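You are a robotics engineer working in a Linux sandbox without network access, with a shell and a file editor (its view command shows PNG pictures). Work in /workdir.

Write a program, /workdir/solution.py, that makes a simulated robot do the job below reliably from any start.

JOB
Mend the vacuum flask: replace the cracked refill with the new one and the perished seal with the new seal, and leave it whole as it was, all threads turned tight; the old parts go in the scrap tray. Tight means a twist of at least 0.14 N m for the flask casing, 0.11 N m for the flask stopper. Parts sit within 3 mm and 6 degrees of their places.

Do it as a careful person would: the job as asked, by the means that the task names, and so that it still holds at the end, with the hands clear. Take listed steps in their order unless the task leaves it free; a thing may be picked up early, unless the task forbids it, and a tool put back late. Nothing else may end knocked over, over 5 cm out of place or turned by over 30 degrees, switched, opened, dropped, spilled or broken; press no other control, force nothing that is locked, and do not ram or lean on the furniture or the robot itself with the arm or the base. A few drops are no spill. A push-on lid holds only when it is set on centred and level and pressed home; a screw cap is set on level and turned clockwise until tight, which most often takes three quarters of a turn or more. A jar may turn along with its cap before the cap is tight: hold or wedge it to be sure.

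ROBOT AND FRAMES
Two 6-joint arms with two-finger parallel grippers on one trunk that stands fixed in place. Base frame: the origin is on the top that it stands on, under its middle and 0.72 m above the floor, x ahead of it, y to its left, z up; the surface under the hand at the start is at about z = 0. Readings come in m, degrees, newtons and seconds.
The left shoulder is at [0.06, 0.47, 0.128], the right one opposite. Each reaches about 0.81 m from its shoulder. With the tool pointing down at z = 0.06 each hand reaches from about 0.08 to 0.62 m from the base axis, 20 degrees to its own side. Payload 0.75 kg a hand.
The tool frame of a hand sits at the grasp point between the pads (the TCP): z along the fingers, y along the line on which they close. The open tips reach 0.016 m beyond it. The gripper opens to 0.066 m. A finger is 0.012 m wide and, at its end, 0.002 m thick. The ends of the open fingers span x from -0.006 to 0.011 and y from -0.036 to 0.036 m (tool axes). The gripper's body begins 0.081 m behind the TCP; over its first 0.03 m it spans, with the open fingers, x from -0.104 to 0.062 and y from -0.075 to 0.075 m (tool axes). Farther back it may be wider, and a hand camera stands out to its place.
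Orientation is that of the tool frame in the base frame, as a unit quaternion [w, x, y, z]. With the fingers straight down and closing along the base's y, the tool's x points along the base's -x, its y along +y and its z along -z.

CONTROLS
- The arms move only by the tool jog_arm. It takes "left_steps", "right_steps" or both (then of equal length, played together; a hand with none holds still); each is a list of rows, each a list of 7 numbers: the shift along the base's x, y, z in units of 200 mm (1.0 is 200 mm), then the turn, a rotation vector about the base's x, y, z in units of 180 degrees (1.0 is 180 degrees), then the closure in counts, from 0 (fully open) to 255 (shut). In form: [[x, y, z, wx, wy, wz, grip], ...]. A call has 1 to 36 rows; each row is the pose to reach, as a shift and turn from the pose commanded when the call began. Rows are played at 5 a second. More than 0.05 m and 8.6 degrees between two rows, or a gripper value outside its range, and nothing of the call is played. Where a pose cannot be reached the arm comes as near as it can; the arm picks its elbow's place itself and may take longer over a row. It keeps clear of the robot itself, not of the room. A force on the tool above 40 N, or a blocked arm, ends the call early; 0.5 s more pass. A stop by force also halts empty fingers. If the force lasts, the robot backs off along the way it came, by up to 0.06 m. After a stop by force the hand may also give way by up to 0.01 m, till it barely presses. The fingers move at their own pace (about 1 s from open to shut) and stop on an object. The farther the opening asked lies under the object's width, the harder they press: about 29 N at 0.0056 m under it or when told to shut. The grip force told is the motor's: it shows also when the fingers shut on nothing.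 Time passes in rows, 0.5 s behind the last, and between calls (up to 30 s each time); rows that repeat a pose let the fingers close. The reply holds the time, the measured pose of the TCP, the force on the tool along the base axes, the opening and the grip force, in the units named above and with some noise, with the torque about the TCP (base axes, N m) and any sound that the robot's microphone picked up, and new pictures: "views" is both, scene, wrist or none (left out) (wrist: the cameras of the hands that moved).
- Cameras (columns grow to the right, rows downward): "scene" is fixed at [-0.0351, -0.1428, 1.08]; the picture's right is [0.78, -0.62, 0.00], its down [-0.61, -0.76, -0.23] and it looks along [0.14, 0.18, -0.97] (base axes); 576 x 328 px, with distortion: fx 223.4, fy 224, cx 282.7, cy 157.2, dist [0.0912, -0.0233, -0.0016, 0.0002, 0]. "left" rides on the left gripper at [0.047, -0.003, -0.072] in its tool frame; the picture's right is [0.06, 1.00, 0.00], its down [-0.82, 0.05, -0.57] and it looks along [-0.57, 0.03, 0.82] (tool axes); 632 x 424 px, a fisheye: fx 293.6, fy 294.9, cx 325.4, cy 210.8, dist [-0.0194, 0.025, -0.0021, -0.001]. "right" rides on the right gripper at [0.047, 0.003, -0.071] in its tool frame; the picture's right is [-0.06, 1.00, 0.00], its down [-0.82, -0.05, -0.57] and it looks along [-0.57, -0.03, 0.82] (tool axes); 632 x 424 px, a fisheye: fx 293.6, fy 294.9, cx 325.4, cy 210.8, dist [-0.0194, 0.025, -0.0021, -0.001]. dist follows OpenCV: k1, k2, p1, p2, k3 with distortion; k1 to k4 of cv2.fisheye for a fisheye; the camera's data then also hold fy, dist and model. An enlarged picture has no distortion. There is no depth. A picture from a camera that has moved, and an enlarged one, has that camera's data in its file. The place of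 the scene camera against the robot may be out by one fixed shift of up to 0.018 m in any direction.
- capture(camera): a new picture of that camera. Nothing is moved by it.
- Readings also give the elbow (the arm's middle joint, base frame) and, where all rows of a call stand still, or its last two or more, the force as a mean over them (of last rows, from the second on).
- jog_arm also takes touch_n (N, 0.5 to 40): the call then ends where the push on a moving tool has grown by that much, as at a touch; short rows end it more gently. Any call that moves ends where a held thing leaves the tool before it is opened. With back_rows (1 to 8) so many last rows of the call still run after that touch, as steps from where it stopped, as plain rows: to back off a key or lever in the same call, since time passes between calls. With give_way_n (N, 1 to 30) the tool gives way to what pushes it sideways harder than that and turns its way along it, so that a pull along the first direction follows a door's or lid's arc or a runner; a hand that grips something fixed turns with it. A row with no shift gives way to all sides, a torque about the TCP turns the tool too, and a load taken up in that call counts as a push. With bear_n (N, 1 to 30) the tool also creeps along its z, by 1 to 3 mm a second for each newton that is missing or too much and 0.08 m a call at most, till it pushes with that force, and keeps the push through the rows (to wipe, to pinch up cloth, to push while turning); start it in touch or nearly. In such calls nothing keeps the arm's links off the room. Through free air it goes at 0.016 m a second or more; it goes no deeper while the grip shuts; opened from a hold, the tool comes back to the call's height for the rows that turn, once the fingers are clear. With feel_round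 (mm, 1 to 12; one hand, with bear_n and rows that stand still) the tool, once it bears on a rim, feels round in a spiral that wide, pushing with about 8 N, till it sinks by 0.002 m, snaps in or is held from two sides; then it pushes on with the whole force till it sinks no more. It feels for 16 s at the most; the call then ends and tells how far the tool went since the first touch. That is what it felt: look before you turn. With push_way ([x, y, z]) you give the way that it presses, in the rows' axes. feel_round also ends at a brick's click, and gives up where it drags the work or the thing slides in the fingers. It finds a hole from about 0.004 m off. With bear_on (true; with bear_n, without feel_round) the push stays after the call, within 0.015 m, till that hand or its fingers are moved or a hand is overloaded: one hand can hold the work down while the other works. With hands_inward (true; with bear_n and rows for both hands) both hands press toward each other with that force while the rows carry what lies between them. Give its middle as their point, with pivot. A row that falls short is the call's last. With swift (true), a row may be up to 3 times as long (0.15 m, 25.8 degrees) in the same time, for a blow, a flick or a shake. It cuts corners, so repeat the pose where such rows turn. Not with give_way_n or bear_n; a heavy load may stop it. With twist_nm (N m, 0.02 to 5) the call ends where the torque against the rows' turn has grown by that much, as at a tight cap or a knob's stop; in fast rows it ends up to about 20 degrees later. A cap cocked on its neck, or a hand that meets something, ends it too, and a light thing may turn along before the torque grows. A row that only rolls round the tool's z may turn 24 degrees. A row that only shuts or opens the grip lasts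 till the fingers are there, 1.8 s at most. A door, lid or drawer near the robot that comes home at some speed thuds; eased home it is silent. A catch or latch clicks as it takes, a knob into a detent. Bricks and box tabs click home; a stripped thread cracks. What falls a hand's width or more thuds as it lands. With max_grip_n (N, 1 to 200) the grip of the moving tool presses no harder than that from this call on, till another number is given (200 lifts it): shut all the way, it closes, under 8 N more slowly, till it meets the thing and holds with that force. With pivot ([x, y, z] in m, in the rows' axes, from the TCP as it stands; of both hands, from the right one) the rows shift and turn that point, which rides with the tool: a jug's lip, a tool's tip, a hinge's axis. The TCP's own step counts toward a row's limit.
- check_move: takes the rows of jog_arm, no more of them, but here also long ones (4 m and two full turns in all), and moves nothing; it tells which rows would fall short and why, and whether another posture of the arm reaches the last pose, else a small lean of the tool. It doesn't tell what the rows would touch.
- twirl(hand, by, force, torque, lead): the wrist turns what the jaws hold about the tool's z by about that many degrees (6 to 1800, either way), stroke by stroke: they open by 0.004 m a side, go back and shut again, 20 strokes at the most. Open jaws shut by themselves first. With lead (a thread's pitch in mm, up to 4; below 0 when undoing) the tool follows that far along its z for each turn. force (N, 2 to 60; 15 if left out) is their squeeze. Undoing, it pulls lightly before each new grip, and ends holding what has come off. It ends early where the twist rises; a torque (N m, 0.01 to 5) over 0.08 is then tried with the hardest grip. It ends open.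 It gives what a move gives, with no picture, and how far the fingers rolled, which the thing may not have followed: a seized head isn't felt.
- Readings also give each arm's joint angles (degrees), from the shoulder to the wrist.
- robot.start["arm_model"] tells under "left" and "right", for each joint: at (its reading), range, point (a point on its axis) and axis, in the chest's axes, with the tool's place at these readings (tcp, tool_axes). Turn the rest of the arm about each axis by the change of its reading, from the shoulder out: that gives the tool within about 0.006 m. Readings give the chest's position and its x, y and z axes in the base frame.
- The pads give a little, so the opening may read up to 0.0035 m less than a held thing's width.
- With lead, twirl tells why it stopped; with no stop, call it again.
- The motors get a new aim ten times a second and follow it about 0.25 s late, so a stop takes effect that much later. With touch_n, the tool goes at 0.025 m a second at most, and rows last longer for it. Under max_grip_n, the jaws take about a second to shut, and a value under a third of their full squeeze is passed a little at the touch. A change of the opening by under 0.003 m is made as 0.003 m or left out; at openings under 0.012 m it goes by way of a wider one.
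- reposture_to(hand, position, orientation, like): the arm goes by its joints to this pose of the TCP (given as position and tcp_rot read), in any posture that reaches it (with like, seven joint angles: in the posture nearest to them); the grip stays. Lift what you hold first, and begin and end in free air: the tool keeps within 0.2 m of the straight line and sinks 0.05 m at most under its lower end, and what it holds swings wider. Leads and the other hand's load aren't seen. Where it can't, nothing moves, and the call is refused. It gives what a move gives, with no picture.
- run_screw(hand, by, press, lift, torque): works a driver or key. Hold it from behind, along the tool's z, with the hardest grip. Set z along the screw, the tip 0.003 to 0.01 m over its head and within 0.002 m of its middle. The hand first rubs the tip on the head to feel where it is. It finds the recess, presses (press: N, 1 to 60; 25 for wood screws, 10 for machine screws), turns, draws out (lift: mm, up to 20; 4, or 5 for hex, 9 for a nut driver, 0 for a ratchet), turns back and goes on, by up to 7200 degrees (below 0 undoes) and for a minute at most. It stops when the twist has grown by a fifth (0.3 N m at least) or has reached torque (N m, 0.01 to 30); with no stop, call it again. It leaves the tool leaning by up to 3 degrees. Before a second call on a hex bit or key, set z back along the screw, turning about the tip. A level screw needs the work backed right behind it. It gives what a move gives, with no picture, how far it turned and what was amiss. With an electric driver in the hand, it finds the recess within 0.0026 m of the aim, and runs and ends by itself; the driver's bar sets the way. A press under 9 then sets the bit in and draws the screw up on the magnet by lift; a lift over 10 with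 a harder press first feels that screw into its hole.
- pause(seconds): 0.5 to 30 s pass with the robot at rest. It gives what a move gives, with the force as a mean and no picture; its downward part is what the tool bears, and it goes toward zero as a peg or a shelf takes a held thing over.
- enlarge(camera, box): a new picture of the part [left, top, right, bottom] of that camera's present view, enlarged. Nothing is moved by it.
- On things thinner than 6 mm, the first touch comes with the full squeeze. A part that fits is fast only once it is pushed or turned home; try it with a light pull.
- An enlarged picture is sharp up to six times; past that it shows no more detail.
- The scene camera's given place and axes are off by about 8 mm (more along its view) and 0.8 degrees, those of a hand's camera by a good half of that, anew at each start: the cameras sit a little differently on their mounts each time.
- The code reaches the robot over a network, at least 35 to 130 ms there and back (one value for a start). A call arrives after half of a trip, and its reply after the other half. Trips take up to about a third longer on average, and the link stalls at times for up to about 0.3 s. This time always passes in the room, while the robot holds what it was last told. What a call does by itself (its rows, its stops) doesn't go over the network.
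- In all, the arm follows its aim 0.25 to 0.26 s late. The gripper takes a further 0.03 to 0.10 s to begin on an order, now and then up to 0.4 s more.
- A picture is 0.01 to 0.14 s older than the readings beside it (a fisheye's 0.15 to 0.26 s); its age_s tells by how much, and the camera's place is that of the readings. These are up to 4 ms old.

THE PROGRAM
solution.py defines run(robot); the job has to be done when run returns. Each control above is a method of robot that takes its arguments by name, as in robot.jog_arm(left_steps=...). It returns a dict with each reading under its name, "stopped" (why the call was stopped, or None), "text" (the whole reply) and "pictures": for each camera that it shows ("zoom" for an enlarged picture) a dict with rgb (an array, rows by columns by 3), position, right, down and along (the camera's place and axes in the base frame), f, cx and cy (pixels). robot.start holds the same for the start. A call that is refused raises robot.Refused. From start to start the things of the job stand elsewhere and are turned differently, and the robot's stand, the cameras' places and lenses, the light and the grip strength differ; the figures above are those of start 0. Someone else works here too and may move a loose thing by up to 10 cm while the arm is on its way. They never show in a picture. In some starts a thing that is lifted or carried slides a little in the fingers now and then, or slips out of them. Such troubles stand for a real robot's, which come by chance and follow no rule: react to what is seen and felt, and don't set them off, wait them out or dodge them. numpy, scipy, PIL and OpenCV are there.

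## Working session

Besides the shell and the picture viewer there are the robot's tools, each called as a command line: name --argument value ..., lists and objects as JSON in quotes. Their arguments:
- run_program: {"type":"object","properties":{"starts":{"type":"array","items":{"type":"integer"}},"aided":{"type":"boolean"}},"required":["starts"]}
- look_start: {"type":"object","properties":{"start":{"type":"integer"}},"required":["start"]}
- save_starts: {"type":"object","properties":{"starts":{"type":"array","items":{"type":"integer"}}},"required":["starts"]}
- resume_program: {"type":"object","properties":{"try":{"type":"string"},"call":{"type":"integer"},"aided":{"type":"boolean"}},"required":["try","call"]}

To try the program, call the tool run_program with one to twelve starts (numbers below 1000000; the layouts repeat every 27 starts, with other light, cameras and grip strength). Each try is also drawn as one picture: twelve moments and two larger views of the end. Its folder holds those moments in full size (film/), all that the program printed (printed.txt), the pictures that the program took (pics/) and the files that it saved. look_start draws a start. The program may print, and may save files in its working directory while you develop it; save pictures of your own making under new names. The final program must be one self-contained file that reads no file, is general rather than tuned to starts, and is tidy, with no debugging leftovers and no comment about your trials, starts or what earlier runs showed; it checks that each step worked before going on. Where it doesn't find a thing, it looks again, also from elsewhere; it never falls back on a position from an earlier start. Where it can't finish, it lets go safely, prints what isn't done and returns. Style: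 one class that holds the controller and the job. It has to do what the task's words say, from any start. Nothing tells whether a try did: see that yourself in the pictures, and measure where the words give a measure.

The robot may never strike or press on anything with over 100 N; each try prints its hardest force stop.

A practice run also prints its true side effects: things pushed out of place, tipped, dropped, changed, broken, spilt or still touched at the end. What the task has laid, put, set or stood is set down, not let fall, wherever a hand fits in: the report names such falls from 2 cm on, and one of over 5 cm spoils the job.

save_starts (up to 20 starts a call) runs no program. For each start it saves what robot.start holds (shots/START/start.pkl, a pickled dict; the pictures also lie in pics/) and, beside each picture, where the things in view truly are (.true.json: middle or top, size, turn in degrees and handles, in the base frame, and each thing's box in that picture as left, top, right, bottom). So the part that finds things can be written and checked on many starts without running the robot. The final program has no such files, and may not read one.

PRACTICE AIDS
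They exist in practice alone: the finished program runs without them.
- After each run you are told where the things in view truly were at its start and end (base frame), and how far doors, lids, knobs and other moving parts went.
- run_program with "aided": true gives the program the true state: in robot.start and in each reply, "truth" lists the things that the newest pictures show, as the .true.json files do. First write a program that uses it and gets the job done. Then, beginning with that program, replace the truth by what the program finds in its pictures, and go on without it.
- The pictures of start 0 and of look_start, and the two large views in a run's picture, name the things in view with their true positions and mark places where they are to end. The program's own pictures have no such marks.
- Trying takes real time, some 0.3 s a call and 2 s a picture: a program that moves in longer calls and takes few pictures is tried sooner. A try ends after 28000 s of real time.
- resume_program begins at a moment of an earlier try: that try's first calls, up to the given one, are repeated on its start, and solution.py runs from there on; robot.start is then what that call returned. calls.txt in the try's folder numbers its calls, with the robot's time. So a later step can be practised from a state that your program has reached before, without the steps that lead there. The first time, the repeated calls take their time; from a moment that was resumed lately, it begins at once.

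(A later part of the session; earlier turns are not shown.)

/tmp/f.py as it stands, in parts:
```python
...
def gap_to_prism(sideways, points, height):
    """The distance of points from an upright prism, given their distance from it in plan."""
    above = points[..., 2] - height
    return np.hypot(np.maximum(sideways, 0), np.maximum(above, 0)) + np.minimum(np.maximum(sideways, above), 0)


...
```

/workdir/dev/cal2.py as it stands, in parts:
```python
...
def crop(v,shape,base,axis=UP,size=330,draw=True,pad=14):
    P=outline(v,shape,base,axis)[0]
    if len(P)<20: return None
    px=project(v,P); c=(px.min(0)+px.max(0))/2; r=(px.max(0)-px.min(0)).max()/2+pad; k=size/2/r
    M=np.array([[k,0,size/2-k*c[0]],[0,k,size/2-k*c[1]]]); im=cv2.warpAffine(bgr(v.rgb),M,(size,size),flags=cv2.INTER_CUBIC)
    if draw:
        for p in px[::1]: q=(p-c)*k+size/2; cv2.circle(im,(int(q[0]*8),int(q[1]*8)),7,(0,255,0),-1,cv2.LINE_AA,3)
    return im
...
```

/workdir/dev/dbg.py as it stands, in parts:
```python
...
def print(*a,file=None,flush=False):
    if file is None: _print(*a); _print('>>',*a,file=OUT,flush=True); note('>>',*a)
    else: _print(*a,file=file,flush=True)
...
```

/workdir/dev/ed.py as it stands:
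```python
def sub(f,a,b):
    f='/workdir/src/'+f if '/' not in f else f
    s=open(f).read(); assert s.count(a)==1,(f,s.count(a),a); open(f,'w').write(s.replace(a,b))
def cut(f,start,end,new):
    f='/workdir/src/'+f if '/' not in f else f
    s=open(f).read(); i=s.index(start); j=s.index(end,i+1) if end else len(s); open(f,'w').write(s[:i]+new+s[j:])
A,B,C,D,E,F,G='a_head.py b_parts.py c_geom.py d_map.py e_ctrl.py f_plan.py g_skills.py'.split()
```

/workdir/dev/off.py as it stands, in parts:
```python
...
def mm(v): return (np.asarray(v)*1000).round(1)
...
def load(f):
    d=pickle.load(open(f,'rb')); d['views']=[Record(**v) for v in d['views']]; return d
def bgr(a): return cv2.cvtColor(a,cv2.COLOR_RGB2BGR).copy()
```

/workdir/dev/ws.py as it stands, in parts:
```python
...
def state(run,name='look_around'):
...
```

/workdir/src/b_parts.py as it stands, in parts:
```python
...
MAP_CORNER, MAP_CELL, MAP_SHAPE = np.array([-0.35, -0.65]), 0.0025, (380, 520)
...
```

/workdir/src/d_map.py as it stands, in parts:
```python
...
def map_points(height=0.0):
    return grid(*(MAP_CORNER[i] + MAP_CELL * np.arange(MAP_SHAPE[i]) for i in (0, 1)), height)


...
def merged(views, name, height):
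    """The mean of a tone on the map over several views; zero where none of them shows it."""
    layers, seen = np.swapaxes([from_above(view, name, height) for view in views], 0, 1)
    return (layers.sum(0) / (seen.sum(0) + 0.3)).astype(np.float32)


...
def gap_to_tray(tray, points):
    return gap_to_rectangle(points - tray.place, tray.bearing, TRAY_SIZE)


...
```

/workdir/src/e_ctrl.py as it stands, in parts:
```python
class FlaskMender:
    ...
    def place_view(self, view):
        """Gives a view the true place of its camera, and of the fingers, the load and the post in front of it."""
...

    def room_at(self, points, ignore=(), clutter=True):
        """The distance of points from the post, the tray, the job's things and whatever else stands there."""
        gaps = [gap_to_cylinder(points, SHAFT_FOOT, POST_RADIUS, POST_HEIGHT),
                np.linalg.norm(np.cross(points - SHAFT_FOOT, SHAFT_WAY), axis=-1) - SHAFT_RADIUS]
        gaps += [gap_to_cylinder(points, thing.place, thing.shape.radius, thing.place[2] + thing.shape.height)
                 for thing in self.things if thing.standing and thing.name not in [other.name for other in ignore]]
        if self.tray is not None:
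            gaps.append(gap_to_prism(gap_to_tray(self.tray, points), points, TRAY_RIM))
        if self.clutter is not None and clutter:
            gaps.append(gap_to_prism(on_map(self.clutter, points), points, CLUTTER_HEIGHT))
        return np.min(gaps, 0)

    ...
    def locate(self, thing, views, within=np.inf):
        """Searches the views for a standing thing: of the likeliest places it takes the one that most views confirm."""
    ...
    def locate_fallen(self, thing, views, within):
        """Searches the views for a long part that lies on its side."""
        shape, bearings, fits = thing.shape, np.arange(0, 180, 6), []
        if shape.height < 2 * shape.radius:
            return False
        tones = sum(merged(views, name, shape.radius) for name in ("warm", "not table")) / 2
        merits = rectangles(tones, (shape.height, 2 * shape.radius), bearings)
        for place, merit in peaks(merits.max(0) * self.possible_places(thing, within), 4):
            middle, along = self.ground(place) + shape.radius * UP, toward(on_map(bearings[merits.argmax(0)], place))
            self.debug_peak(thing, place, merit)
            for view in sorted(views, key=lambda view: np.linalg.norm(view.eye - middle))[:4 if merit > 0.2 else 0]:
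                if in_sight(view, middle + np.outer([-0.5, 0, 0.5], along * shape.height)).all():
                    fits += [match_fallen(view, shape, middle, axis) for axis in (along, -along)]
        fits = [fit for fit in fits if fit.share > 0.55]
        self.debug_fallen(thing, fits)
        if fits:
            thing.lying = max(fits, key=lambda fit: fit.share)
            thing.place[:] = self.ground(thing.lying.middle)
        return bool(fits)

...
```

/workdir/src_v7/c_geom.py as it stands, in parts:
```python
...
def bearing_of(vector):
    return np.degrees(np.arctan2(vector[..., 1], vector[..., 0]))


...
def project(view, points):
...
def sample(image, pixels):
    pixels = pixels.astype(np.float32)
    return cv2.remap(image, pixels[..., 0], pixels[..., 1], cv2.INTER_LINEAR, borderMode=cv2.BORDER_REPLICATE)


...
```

```bash
cd /workdir; cat > dev/x22.py <<'EOF'
from ws import *
import time
for d in sorted(glob.glob('/workdir/runs/06[35]_start*')):
    run=d.split('/')[-1]
    try: s=state(run,'scrap_old_seal'); s1=state(run,'scrap_old_refill')
    except Exception as e: continue
    L=pickle.load(open(d+'/log.pkl','rb'))
    for st,name in ((s1,'old_refill'),(s,'old_seal')):
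        for k in dir(FlaskMender): pass
        for k in ('debug_peak','debug_fallen','debug_fit','debug_surprise'): setattr(st,k,lambda *a,**kw:None)
        fs=[f for f in L['fits'] if f['name']=='over' and f['n']<=st.n][-4:]
        views=[]
        for f in fs:
            v=Record(**f['view']); v.hand=st.holder; views.append(st.place_view(v))
        th=getattr(st,name); t0=time.time(); plan=th.place.copy()
        pk=[]; st.debug_peak=lambda t,p,m:pk.append(round(float(m),2))
        ok=st.locate(th,views,0.08) if name=='old_seal' else st.locate_fallen(th,views,0.08)
        T=st.truth[th.name]['centre']
        print(run,name,[f['n'] for f in fs][0]-st.n,ok,'err',mm(th.place[:2]-T[:2]).round(),'plan',mm(plan[:2]-T[:2]).round(),'gap',mm(gap_to_tray(st.tray,th.place)).round(),pk,th.lying and round(th.lying.share,2),round(time.time()-t0,1))
EOF
cd dev; cat off.py | head -20; python3 x22.py
```

```text
import sys,glob,pickle
sys.path.insert(0,'/workdir')
src=''.join(open(f).read() for f in sorted(glob.glob('/workdir/src/*.py')))
exec(compile(src,'src','exec'))
from mont import mont
np.set_printoptions(precision=4, suppress=True, linewidth=200)
def mm(v): return (np.asarray(v)*1000).round(1)
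SURV=sorted(glob.glob('/workdir/runs/02[01]_start*/survey.pkl'))
def load(f):
    d=pickle.load(open(f,'rb')); d['views']=[Record(**v) for v in d['views']]; return d
def bgr(a): return cv2.cvtColor(a,cv2.COLOR_RGB2BGR).copy()
063_start20 old_refill -9 True err [44.  2.] plan [-3.  1.] gap -24.0 [0.25, 0.25, 0.23, 0.22] 0.69 3.0
063_start20 old_seal -9 False err [-4.  3.] plan [-4.  3.] gap -38.0 [0.3, 0.0, 0.0] None 0.9
063_start22 old_refill -9 True err [57.  2.] plan [1. 3.] gap -23.0 [0.28, 0.27, 0.26, 0.25] 0.65 3.8
063_start22 old_seal -9 False err [-1.  9.] plan [-1.  9.] gap -38.0 [0.3, 0.02, 0.0] None 1.0
063_start405 old_refill -9 True err [-56.  -8.] plan [-3.  4.] gap -20.0 [0.27, 0.27, 0.26, 0.26] 0.72 3.5
063_start405 old_seal -9 False err [-4.  0.] plan [-4.  0.] gap -38.0 [0.3, 0.01, 0.0] None 1.0
063_start407 old_refill -9 True err [10. 11.] plan [ 3. -4.] gap -38.0 [0.41, 0.27, 0.22, 0.12] 0.65 3.1
063_start407 old_seal -9 False err [ 3. -1.] plan [ 3. -1.] gap -38.0 [0.24, 0.0, 0.0] None 1.0
063_start408 old_refill -9 True err [ 38. -36.] plan [-7. 11.] gap -42.0 [0.27, 0.26, 0.25, 0.22] 0.68 3.4
063_start408 old_seal -9 False err [-3. 10.] plan [-3. 10.] gap -38.0 [0.33, 0.01, 0.0] None 0.9
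063_start409 old_refill -9 True err [-4. -0.] plan [-1.  4.] gap -58.0 [0.27, 0.21, 0.19, 0.17] 0.85 2.9
063_start409 old_seal -9 False err [-4.  0.] plan [-4.  0.] gap -38.0 [0.32, 0.0, 0.0] None 1.0
063_start410 old_refill -9 True err [ 82. -14.] plan [ 2. -2.] gap -38.0 [0.27, 0.27, 0.25, 0.23] 0.6 3.6
063_start410 old_seal -9 False err [0. 2.] plan [0. 2.] gap -38.0 [0.34, 0.0, 0.0] None 0.9
063_start412 old_refill -9 True err [ 44. -26.] plan [ 1. -0.] gap -25.0 [0.27, 0.25, 0.24, 0.24] 0.7 4.2
063_start412 old_seal -9 False err [3. 3.] plan [3. 3.] gap -38.0 [0.36, 0.0, 0.0] None 1.0
063_start413 old_refill -9 True err [-44.  21.] plan [4. 0.] gap -40.0 [0.27, 0.26, 0.26, 0.26] 0.59 4.3
063_start413 old_seal -9 False err [2. 4.] plan [2. 4.] gap -38.0 [0.36, 0.01, 0.0] None 1.1
063_start9 old_refill -9 True err [-12. -35.] plan [-5. -1.] gap -20.0 [0.23, 0.21, 0.2, 0.18] 0.58 3.0
063_start9 old_seal -9 False err [-1.  2.] plan [-1.  2.] gap -38.0 [0.34, 0.01, 0.0] None 1.0
065_start411 old_refill -9 True err [-35.  45.] plan [-4.  4.] gap -25.0 [0.27, 0.27, 0.26, 0.25] 0.63 3.7
065_start411 old_seal -9 False err [-78. 193.] plan [-78. 193.] gap -38.0 [0.01, 0.01, 0.0] None 0.9
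065_start415 old_refill -9 True err [56. 43.] plan [6. 2.] gap -43.0 [0.26, 0.25, 0.24, 0.23] 0.74 4.2
065_start415 old_seal -9 False err [4. 0.] plan [4. 0.] gap -38.0 [0.36, 0.01, 0.01] None 1.2
065_start416 old_refill -9 True err [ 52. -25.] plan [-4.  2.] gap -7.0 [0.28, 0.27, 0.27, 0.26] 0.73 3.9
065_start416 old_seal -9 False err [-0. -1.] plan [-0. -1.] gap -38.0 [0.3, 0.02, 0.0] None 1.0
065_start417 old_refill -9 True err [34. 16.] plan [  4. -10.] gap -30.0 [0.28, 0.27, 0.26, 0.25] 0.62 3.5
065_start417 old_seal -9 False err [ 6. -3.] plan [ 6. -3.] gap -38.0 [0.36, 0.0, 0.0] None 0.9
065_start420 old_refill -9 True err [-36.  29.] plan [0. 2.] gap -27.0 [0.26, 0.25, 0.25, 0.24] 0.65 3.5
065_start420 old_seal -9 False err [4. 1.] plan [4. 1.] gap -38.0 [0.36, 0.01, 0.0] None 1.0
065_start421 old_refill -9 True err [-31.  34.] plan [ 5. -2.] gap -25.0 [0.28, 0.26, 0.25, 0.22] 0.7 3.5
065_start421 old_seal -9 False err [ 6. -0.] plan [ 6. -0.] gap -38.0 [0.36, 0.0, 0.0] None 0.9
065_start422 old_refill -9 True err [-12.  18.] plan [ -2. -13.] gap -33.0 [0.32, 0.3, 0.23, 0.21] 0.87 3.8
065_start422 old_seal -9 False err [ 6. -0.] plan [ 6. -0.] gap -38.0 [0.36, 0.01, 0.0] None 1.0
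065_start423 old_refill -9 True err [ 26. -38.] plan [ -8. -16.] gap -27.0 [0.25, 0.25, 0.24, 0.23] 0.69 3.7
065_start423 old_seal -9 False err [-11. -16.] plan [-11. -16.] gap -38.0 [0.36, 0.01, 0.01] None 0.9
065_start424 old_refill -9 True err [ 16. -20.] plan [10. 10.] gap -25.0 [0.25, 0.22, 0.21, 0.14] 0.7 3.3
065_start424 old_seal -9 False err [9. 7.] plan [9. 7.] gap -38.0 [0.27, 0.0, 0.0] None 1.0
065_start425 old_refill -9 True err [ 52. -64.] plan [-3. -1.] gap -32.0 [0.25, 0.24, 0.21, 0.19] 0.6 2.9
065_start425 old_seal -9 False err [-3. -3.] plan [-3. -3.] gap -38.0 [0.3, 0.01, 0.0] None 1.0
```

```bash
cd /workdir; cat > dev/x23.py <<'EOF'
from ws import *
rows=[]
for run in ['063_start20','063_start405','063_start410','065_start423','065_start425','065_start416']:
    st=state(run,'scrap_old_refill'); L=pickle.load(open(f'/workdir/runs/{run}/log.pkl','rb'))
    fs=[f for f in L['fits'] if f['name']=='over' and f['n']<=st.n][-4:]; views=[]
    for f in fs:
        v=Record(**f['view']); v.hand=st.holder; views.append(st.place_view(v))
    c=np.rint((st.tray.place[:2]-MAP_CORNER)/MAP_CELL).astype(int); crop=lambda a:cv2.resize(a[c[0]-60:c[0]+60,c[1]-60:c[1]+60],None,fx=2,fy=2)
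    pts=map_points(0.0275); ims=[crop(bgr(sample(v.rgb,project(v,pts)))) for v in views]
    for n in ('warm','not table','light'):
        m=merged(views,n,0.0275); m=m+1 if n=='light' else m
        ims.append(crop(cv2.cvtColor(np.clip(m*255,0,255).astype(np.uint8),cv2.COLOR_GRAY2BGR)))
    rows.append(np.hstack(ims))
cv2.imwrite('/workdir/v/m.png',np.vstack(rows))
EOF
cd dev; python3 x23.py; grep -n "def match_fallen" -A32 ../src/c_geom.py; grep -n "^def match(" -A45 ../src/c_geom.py
```

```text
254:def match_fallen(view, shape, middle, axis):
255-    """Fits a round part that lies on its side, with its middle at a known height."""
256-    found = match(view, shape, middle - axis * shape.height / 2, axis, loosely(0.008, 4))
257-    ray = found.base + found.axis * shape.height / 2 - view.eye
258-    depth = (middle[2] - view.eye[2]) / ray[2]
259-    return Record(middle=view.eye + ray * depth, axis=unit(found.axis * [1, 1, 0]), share=found.share - abs(depth - 1))
260-
261-
262-def match_held(view, shape, point, axes, base, axis):
263-    """Fits a part in the fingers, however it has slid between the pads and swung about them.
264-
265-    The pinch is at that point with those axes; the part's base and axis were last seen so in the tool's axes.
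266-    """
267-    image, guesses = smoothed(view.rgb, 1.2), []
268-    moves = grid(np.arange(-0.004, 0.0041, 0.001), np.arange(-0.01, 0.01, 0.001)).reshape(-1, 3)[:, :2]
269-    for swing in axes @ about(1, np.radians(np.r_[-96:-30:4, -30:30:2, 30:97:4])):
270-        way = swing @ axis
271-        shifts = moves @ [np.cross(axes[:, 1], way), way]
272-        for slide in np.arange(0.005, max(shape.height + base @ axis, 0.006), 0.02):
273-            start = point + swing @ base - slide * way
274-            points, tangents = outline(view, shape, start, way, 32)
275-            if len(points) > 10:
276-                pixels, step = project(view, points + shifts[:, None]), 2 * edge_frames(view, points, tangents)[1]
277-                contrast = np.linalg.norm(sample(image, pixels + step) - sample(image, pixels - step), axis=-1)
278-                merit = (np.minimum(contrast, 0.2) - 0.06) @ np.where(np.abs(tangents @ way) < 0.5, 1, 0.3)
279-                guesses.append((-merit.max(), start + shifts[merit.argmax()], way))
280-    guesses = [(0, point + axes @ base, axes @ axis), *sorted(guesses, key=lambda guess: guess[0])[:30]]
281-    fits = [match(view, shape, start, way, loosely(0.001, 0.7)) for _, start, way in guesses]
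282-    for fit in fits:
283-        fit.merit = fit.share + fit.rim_share - 20 * abs((fit.base - point) @ np.cross(axes[:, 1], fit.axis))
284-    fits[0].merit += 0.15
285-    return max(fits, key=lambda fit: fit.merit)
286-
221:def match(view, shape, base, axis, doubt):
222-    """Fits a round part to a picture, from a guess of its base and axis.
223-
224-    The doubt of the guess, and that of the result, is a covariance of the part's top
225-    and of a small turn about it. The shares tell how much of the outline, and of the rims, lies on edges.
226-    """
227-    base, axis = match_roughly(view, shape, base, axis, doubt)
228-    image, damping = smoothed(view.rgb, 0.8), np.linalg.inv(doubt)
229-    for reach in (6, 4, 3, 2, 2):
230-        points, tangents = outline(view, shape, base, axis)
231-        if len(points) < 20:
232-            return Record(base=base, axis=axis, share=0.0, rim_share=0.0)
233-        pixels, normals, along = edge_frames(view, points, tangents)
234-        miss, contrast = nearest_edges(image, pixels, normals, along, reach)
235-        top, found = base + axis * shape.height, contrast > 0.025
236-        slide = np.stack([((project(view, points + 1e-5 * e) - pixels) * normals).sum(1) for e in np.eye(3)], 1) / 1e-5
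237-        effect, step = np.hstack([slide, np.cross(points - top, slide)]), np.zeros(6)
238-        for _ in range(6):
239-            weight = found / (1 + ((miss - effect @ step) / max(0.6, reach / 4)) ** 2)
240-            knowledge = effect.T @ (effect * weight[:, None]) / 4
241-            step = np.linalg.solve(knowledge + damping, effect.T @ (miss * weight) / 4)
242-        axis = turned(step[3:]) @ axis
243-        base = top + step[:3] - axis * shape.height
244-    ray = top - view.eye
245-    depth = ray * (0.00015 + 0.2 * np.linalg.norm(ray) / view.focal[0]) / shape.radius
246-    doubt = np.linalg.inv(knowledge + 0.01 * damping) + loosely(0.0002, 0.17)
247-    doubt[:3, :3] += np.outer(depth, depth)
248-    slack = np.maximum(1.2, 0.0003 * np.linalg.norm(slide, axis=1))
249-    on_edge, rims = found & (np.abs(miss - effect @ step) < slack), np.abs(tangents @ axis) < 0.5
250-    return Record(base=base, axis=axis, top=base + axis * shape.height, doubt=doubt,
251-                  share=on_edge.mean(), rim_share=on_edge[rims].sum() / max(rims.sum(), 8))
252-
253-
254-def match_fallen(view, shape, middle, axis):
255-    """Fits a round part that lies on its side, with its middle at a known height."""
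256-    found = match(view, shape, middle - axis * shape.height / 2, axis, loosely(0.008, 4))
257-    ray = found.base + found.axis * shape.height / 2 - view.eye
258-    depth = (middle[2] - view.eye[2]) / ray[2]
259-    return Record(middle=view.eye + ray * depth, axis=unit(found.axis * [1, 1, 0]), share=found.share - abs(depth - 1))
260-
261-
262-def match_held(view, shape, point, axes, base, axis):
263-    """Fits a part in the fingers, however it has slid between the pads and swung about them.
264-
265-    The pinch is at that point with those axes; the part's base and axis were last seen so in the tool's axes.
266-    """
```

View /workdir/v/m.png

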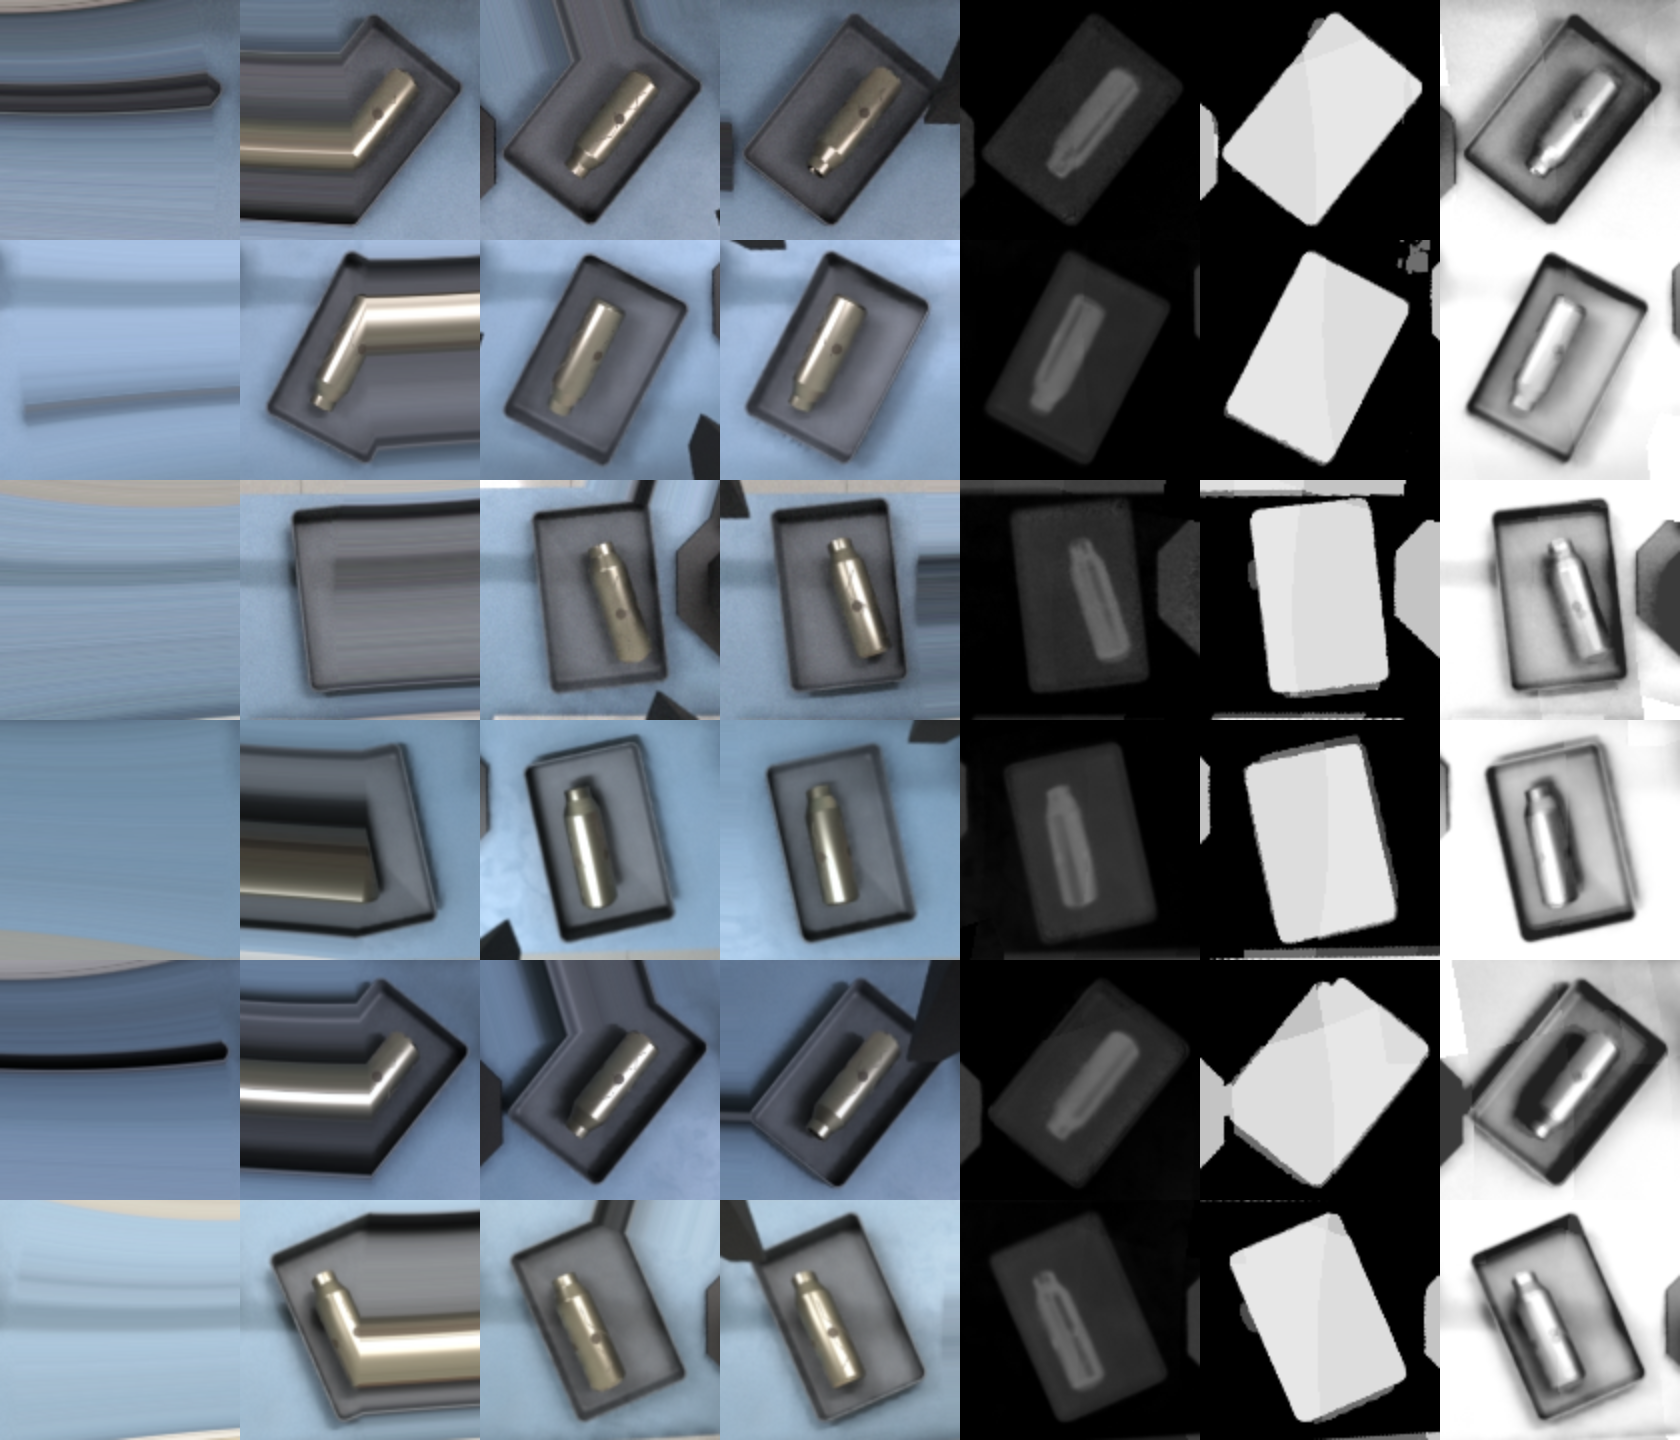

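```bash
cd /workdir; cp -r src src_v8; grep -n "room_at(" src/*.py; cd dev; cat > /tmp/e.py <<'EOF'
from ed import *
sub(E,'''    def room_at(self, points, ignore=(), clutter=True):
        """The distance of points from the post, the tray, the job's things and whatever else stands there."""''',
'''    def room_at(self, points, ignore=(), mapped=True):
        """The distance of points from the post, the job's things and, as mapped, the tray and whatever else."""''')
sub(E,'''        if self.tray is not None:
            gaps.append(gap_to_prism(gap_to_tray''','''        if mapped and self.tray is not None:
            gaps.append(gap_to_prism(gap_to_tray''')
sub(E,"        if self.clutter is not None and clutter:","        if mapped and self.clutter is not None:")
sub(E,'''        tones = sum(merged(views, name, shape.radius) for name in ("warm", "not table")) / 2
''','''        warm, foreign = (merged(views, name, shape.radius) for name in ("warm", "not table"))
        at_tray = gap_to_tray(self.tray, map_points()) < 0.02
        tones = np.where(at_tray, 3 * np.maximum(warm - np.median(warm[at_tray]), 0), (warm + foreign) / 2)
''')
EOF
python3 /tmp/e.py 2>&1 || PYTHONPATH=. python3 /tmp/e.py; sed -i 's/,0.08)/,0.1)/g' x22.py; python3 x22.py
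```

```text
src/e_ctrl.py:210:    def room_at(self, points, ignore=(), clutter=True):
src/e_ctrl.py:229:        gaps = self.room_at(middles, ignore)
src/e_ctrl.py:411:        return float((in_sight(view, points) & (self.room_at(rays, [thing], False).min(1) > 0)).mean())
src/e_ctrl.py:426:        allowed = (self.room_at(points) > 0.5 * thing.shape.radius) & (ring_mean(self.bare, 0.035, 0.06) > 0.4)
src/e_ctrl.py:499:        known = (self.room_at(points) < 0.02) | self.behind_flask()
src/f_plan.py:37:        room = np.minimum(on_map(self.off_table, spots), self.room_at(spots + 0.005 * UP, [thing]))
Traceback (most recent call last):
  File "/tmp/e.py", line 1, in <module>
    from ed import *
ModuleNotFoundError: No module named 'ed'
063_start20 old_refill -9 True err [44.  2.] plan [-3.  1.] gap -24.0 [0.56, 0.36, 0.33, 0.14] 0.7 3.4
063_start20 old_seal -9 True err [-3. -2.] plan [-4.  3.] gap -35.0 [0.3, 0.0, 0.0] None 1.2
063_start22 old_refill -9 True err [56.  3.] plan [1. 3.] gap -23.0 [0.54, 0.33, 0.3, 0.12] 0.66 3.7
063_start22 old_seal -9 True err [-1.  4.] plan [-1.  9.] gap -34.0 [0.3, 0.02, 0.0] None 1.2
063_start405 old_refill -9 True err [-57. -10.] plan [-3.  4.] gap -18.0 [0.54, 0.33, 0.31, 0.12] 0.67 3.4
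063_start405 old_seal -9 True err [-2. -0.] plan [-4.  0.] gap -38.0 [0.3, 0.01, 0.0] None 1.3
063_start407 old_refill -9 True err [46. 15.] plan [ 3. -4.] gap -27.0 [0.54, 0.37, 0.32, 0.15] 0.67 3.6
063_start407 old_seal -9 True err [ 4. -3.] plan [ 3. -1.] gap -37.0 [0.24, 0.0, 0.0] None 1.1
063_start408 old_refill -9 True err [-4.  8.] plan [-7. 11.] gap -58.0 [0.51, 0.32, 0.26, 0.13] 0.84 3.5
063_start408 old_seal -9 True err [-4.  8.] plan [-3. 10.] gap -35.0 [0.33, 0.01, 0.0] None 1.2
063_start409 old_refill -9 True err [-2.  0.] plan [-1.  4.] gap -58.0 [0.57, 0.35, 0.33, 0.12] 0.85 3.3
063_start409 old_seal -9 True err [-3. -2.] plan [-4.  0.] gap -36.0 [0.32, 0.0, 0.0] None 1.1
063_start410 old_refill -9 True err [-39.  21.] plan [ 2. -2.] gap -25.0 [0.52, 0.31, 0.28, 0.13] 0.61 2.7
063_start410 old_seal -9 True err [ 6. -2.] plan [0. 2.] gap -32.0 [0.34, 0.0, 0.0] None 1.0
063_start412 old_refill -9 True err [28. -1.] plan [ 1. -0.] gap -51.0 [0.53, 0.31, 0.31, 0.12] 0.66 3.6
063_start412 old_seal -9 True err [1. 3.] plan [3. 3.] gap -38.0 [0.36, 0.0, 0.0] None 1.2
063_start413 old_refill -9 True err [35. 18.] plan [4. 0.] gap -34.0 [0.55, 0.33, 0.31, 0.12] 0.63 3.6
063_start413 old_seal -9 True err [4. 2.] plan [2. 4.] gap -37.0 [0.36, 0.01, 0.0] None 1.1
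063_start9 old_refill -9 True err [ 26. -41.] plan [-5. -1.] gap -20.0 [0.57, 0.35, 0.32, 0.13] 0.63 3.3
063_start9 old_seal -9 True err [-3. -2.] plan [-1.  2.] gap -42.0 [0.34, 0.01, 0.0] None 1.1
065_start411 old_refill -9 True err [-28.  12.] plan [-4.  4.] gap -55.0 [0.49, 0.28, 0.27, 0.11] 0.84 2.7
065_start411 old_seal -9 False err [-78. 193.] plan [-78. 193.] gap -38.0 [0.01, 0.01, 0.01] None 1.0
065_start415 old_refill -9 True err [10. -0.] plan [6. 2.] gap -59.0 [0.6, 0.37, 0.32, 0.14] 0.81 3.1
065_start415 old_seal -9 True err [ 5. -3.] plan [4. 0.] gap -38.0 [0.36, 0.01, 0.01] None 1.1
065_start416 old_refill -9 True err [-1.  2.] plan [-4.  2.] gap -54.0 [0.49, 0.29, 0.28, 0.12] 0.82 3.3
065_start416 old_seal -9 True err [-2. -3.] plan [-0. -1.] gap -39.0 [0.3, 0.02, 0.0] None 1.1
065_start417 old_refill -9 True err [ 4. 14.] plan [  4. -10.] gap -31.0 [0.5, 0.33, 0.28, 0.13] 0.83 3.1
065_start417 old_seal -9 True err [ 2. -2.] plan [ 6. -3.] gap -40.0 [0.36, 0.0, 0.0] None 1.1
065_start420 old_refill -9 True err [-2.  1.] plan [0. 2.] gap -57.0 [0.5, 0.29, 0.26, 0.12] 0.87 2.7
065_start420 old_seal -9 True err [ 2. -0.] plan [4. 1.] gap -37.0 [0.36, 0.01, 0.01] None 1.1
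065_start421 old_refill -9 True err [ 9. -2.] plan [ 5. -2.] gap -54.0 [0.59, 0.38, 0.33, 0.14] 0.75 3.4
065_start421 old_seal -9 True err [ 8. -4.] plan [ 6. -0.] gap -34.0 [0.36, 0.0, 0.0] None 1.1
065_start422 old_refill -9 True err [-12.  18.] plan [ -2. -13.] gap -33.0 [0.56, 0.32, 0.32, 0.13] 0.88 3.3
065_start422 old_seal -9 True err [ 5. -5.] plan [ 6. -0.] gap -34.0 [0.36, 0.01, 0.01] None 1.3
065_start423 old_refill -9 True err [ 36. -27.] plan [ -8. -16.] gap -35.0 [0.51, 0.29, 0.27, 0.11] 0.65 3.1
065_start423 old_seal -9 True err [-10. -10.] plan [-11. -16.] gap -32.0 [0.36, 0.01, 0.01] None 1.2
065_start424 old_refill -9 True err [12.  7.] plan [10. 10.] gap -52.0 [0.5, 0.32, 0.31, 0.12] 0.88 3.7
065_start424 old_seal -9 True err [13.  5.] plan [9. 7.] gap -40.0 [0.27, 0.0, 0.0] None 1.1
065_start425 old_refill -9 True err [ 39. -14.] plan [-3. -1.] gap -39.0 [0.55, 0.34, 0.3, 0.15] 0.57 2.9
065_start425 old_seal -9 True err [-1. -4.] plan [-3. -3.] gap -38.0 [0.3, 0.01, 0.0] None 1.1
```

```bash
cd /workdir/dev; sed -n 150,220p ../src/c_geom.py; cat > x24.py <<'EOF'
from ws import *
ims=[]
for run in ['063_start20','063_start405','065_start425']:
    st=state(run,'scrap_old_refill'); L=pickle.load(open(f'/workdir/runs/{run}/log.pkl','rb'))
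    fs=[f for f in L['fits'] if f['name']=='over' and f['n']<=st.n][-4:]; views=[]
    for f in fs:
        v=Record(**f['view']); v.hand=st.holder; views.append(st.place_view(v))
    T=np.array(st.truth['cracked refill']['centre']); print(run,T,st.truth['cracked refill'])
    st.debug_peak=lambda t,p,m:print('peak',mm(p-T)[:2],round(float(m),2))
    st.debug_fallen=lambda t,fits:print([(mm(f.middle-T)[:2].round().tolist(),round(f.share,2),round(bearing_of(f.axis))) for f in fits])
    st.locate_fallen(st.old_refill,views,0.1)
EOF
python3 x24.py
```

```text
def edge_frames(view, points, tangents):
    """The pixels of points on edges, with the directions across and along the edges."""
    pixels = project(view, points)
    along = unit(project(view, points + 1e-4 * tangents) - pixels)
    return pixels, along[:, ::-1] * [-1, 1], along


def nearest_edges(image, pixels, normals, along, reach):
    """The way along each normal to the likeliest edge, and that edge's contrast."""
    steps = np.arange(-reach - 1, reach + 1.01, 0.5)
    line = pixels[:, None] + steps[:, None] * normals[:, None]
    profile = sum(sample(image, line + k * along[:, None]) for k in range(-2, 3)) / 5
    slope, steps = np.linalg.norm(profile[:, 4:] - profile[:, :-4], axis=-1), steps[2:-2]
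    before, here, after = slope[:, :-2], slope[:, 1:-1], slope[:, 2:]
    merit = np.minimum(here, 0.12 + 0.1 * here) * np.exp(-0.5 * (steps[1:-1] / (0.7 * reach)) ** 2)
    merit *= (here >= before) & (here > after)
    best = np.arange(len(pixels)), merit.argmax(1)
    shift = 0.5 * (before - after)[best] / np.minimum((before - 2 * here + after)[best], -1e-9)
    return steps[1:-1][best[1]] + 0.5 * np.clip(shift, -1, 1), np.where(merit[best] > 0, here[best], 0)


def outline(view, shape, base, axis, count=64):
    """Points and tangents of the rims and flanks of a round part, where the camera can see them."""
    u, v = across(axis)
    eye = view.eye - base
    facing = np.arctan2(eye @ v, eye @ u)
    angles = facing + (np.arange(count) + 0.5) * 2 * np.pi / count
    spokes = np.outer(np.cos(angles), u) + np.outer(np.sin(angles), v)
    points = [radius * spokes + z * axis for radius, z in shape.rims]
    tangents = [np.cross(axis, spokes)] * len(points)
    for radius, low, high in shape.flanks:
        heights = np.arange(low + 0.001, high, 0.002)
        half = np.arccos(min(1.0, radius / np.hypot(eye @ u, eye @ v)))
        for angle in (facing - half, facing + half) if half > 0.3 else ():
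            points.append(radius * (np.cos(angle) * u + np.sin(angle) * v) + np.outer(heights, axis))
            tangents.append(np.tile(axis, (len(heights), 1)))
    points, tangents = np.vstack(points), np.vstack(tangents)
    way = np.r_[np.arange(0.001, 0.02, 0.001), np.arange(0.02, 0.22, 0.002)]
    rays = points[:, None] + unit(eye - points)[:, None] * way[:, None]
    z = rays @ axis
    radii, heights = np.array(shape.profile).T
    inside = np.hypot(rays @ u, rays @ v) < np.interp(z, heights, radii) - 0.0005
    covered = (inside & (z > heights[0] + 0.0005) & (z < heights[-1] - 0.0005)).any(1)
    seen = ~covered & in_sight(view, points + base)
    return points[seen] + base, tangents[seen]


def match_roughly(view, shape, base, axis, doubt):
    """Tries many poses round a guess and narrows down on the one whose outline lies on edges."""
    random, image = np.random.default_rng(0), smoothed(view.rgb, 1.5)
    points, tangents = outline(view, shape, base, axis, 40)
    if len(points) < 10:
        return base, axis
    normals, top, root = edge_frames(view, points, tangents)[1], base + axis * shape.height, np.linalg.cholesky(doubt)
    pixel_spread = view.focal[0] * np.sqrt(np.diag(doubt)[:3].max()) / np.linalg.norm(top - view.eye)
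    best = np.zeros((1, 6))
    for width, share in ((12, 1.2), (7, 0.6), (4, 0.3), (2.5, 0.12)):
        step = normals * max(1.5, min(width, 0.6 * share * pixel_spread))
        tries = best[random.integers(len(best), size=900)] + random.normal(size=(900, 6)) * share
        tries[:len(best)] = best
        moves = tries @ root.T
        pixels = project(view, points + moves[:, None, :3] + np.cross(moves[:, None, 3:], points - top))
        contrast = np.linalg.norm(sample(image, pixels + step) - sample(image, pixels - step), axis=-1)
        best = tries[np.argsort(0.001 * (tries ** 2).sum(1) - np.minimum(contrast, 0.2).mean(1))[:12]]
    move = root @ best[0]
    axis = turned(move[3:]) @ axis
    return top + move[:3] - axis * shape.height, axis


063_start20 [ 0.026 -0.218  0.028] {'name': 'cracked refill', 'centre': [0.026, -0.218, 0.028], 'size': [0.047, 0.047, 0.145], 'yaw': -129.0, 'tilt': 90, 'foot_top_z': [-0.006, 0.061]}
peak [-16.   3.] 0.56
peak [-56.  33.] 0.36
peak [ 24. -27.] 0.33
peak [-63.5 -17. ] 0.14
[([13.0, 25.0], np.float64(0.66), -39), ([-36.0, 64.0], np.float64(0.58), 142), ([-20.0, 52.0], np.float64(0.64), -41), ([-23.0, 54.0], np.float64(0.58), 143), ([-39.0, 10.0], np.float64(0.61), 142), ([42.0, 2.0], np.float64(0.67), -39), ([47.0, -0.0], np.float64(0.59), 143), ([44.0, 2.0], np.float64(0.7), -38)]
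063_start405 [0.124 0.201 0.027] {'name': 'cracked refill', 'centre': [0.124, 0.201, 0.027], 'size': [0.047, 0.047, 0.145], 'yaw': 64.0, 'tilt': 90, 'foot_top_z': [-0.001, 0.055]}
peak [-1.5  1.5] 0.54
peak [ 43.5 -21. ] 0.33
peak [-46.5  24. ] 0.31
peak [41. 29.] 0.12
[([-15.0, -28.0], np.float64(0.61), 151), ([-18.0, -26.0], np.float64(0.66), -28), ([-15.0, -31.0], np.float64(0.59), 154), ([14.0, -45.0], np.float64(0.62), 152), ([12.0, -44.0], np.float64(0.67), -27), ([14.0, -44.0], np.float64(0.58), 147), ([13.0, -43.0], np.float64(0.65), -31), ([12.0, -46.0], np.float64(0.56), 152), ([20.0, -50.0], np.float64(0.59), -28), ([-57.0, -10.0], np.float64(0.67), 153), ([-54.0, -8.0], np.float64(0.63), 153), ([-56.0, -7.0], np.float64(0.57), -27)]
065_start425 [ 0.026 -0.226  0.028] {'name': 'cracked refill', 'centre': [0.026, -0.226, 0.028], 'size': [0.047, 0.047, 0.145], 'yaw': -129.0, 'tilt': 90, 'foot_top_z': [-0.006, 0.061]}
peak [-11.   -1.5] 0.55
peak [-51.   28.5] 0.34
peak [ 29.  -31.5] 0.3
peak [-58.5 -21.5] 0.15
[([39.0, -14.0], np.float64(0.57), -40), ([50.0, -18.0], np.float64(0.57), -39)]
```

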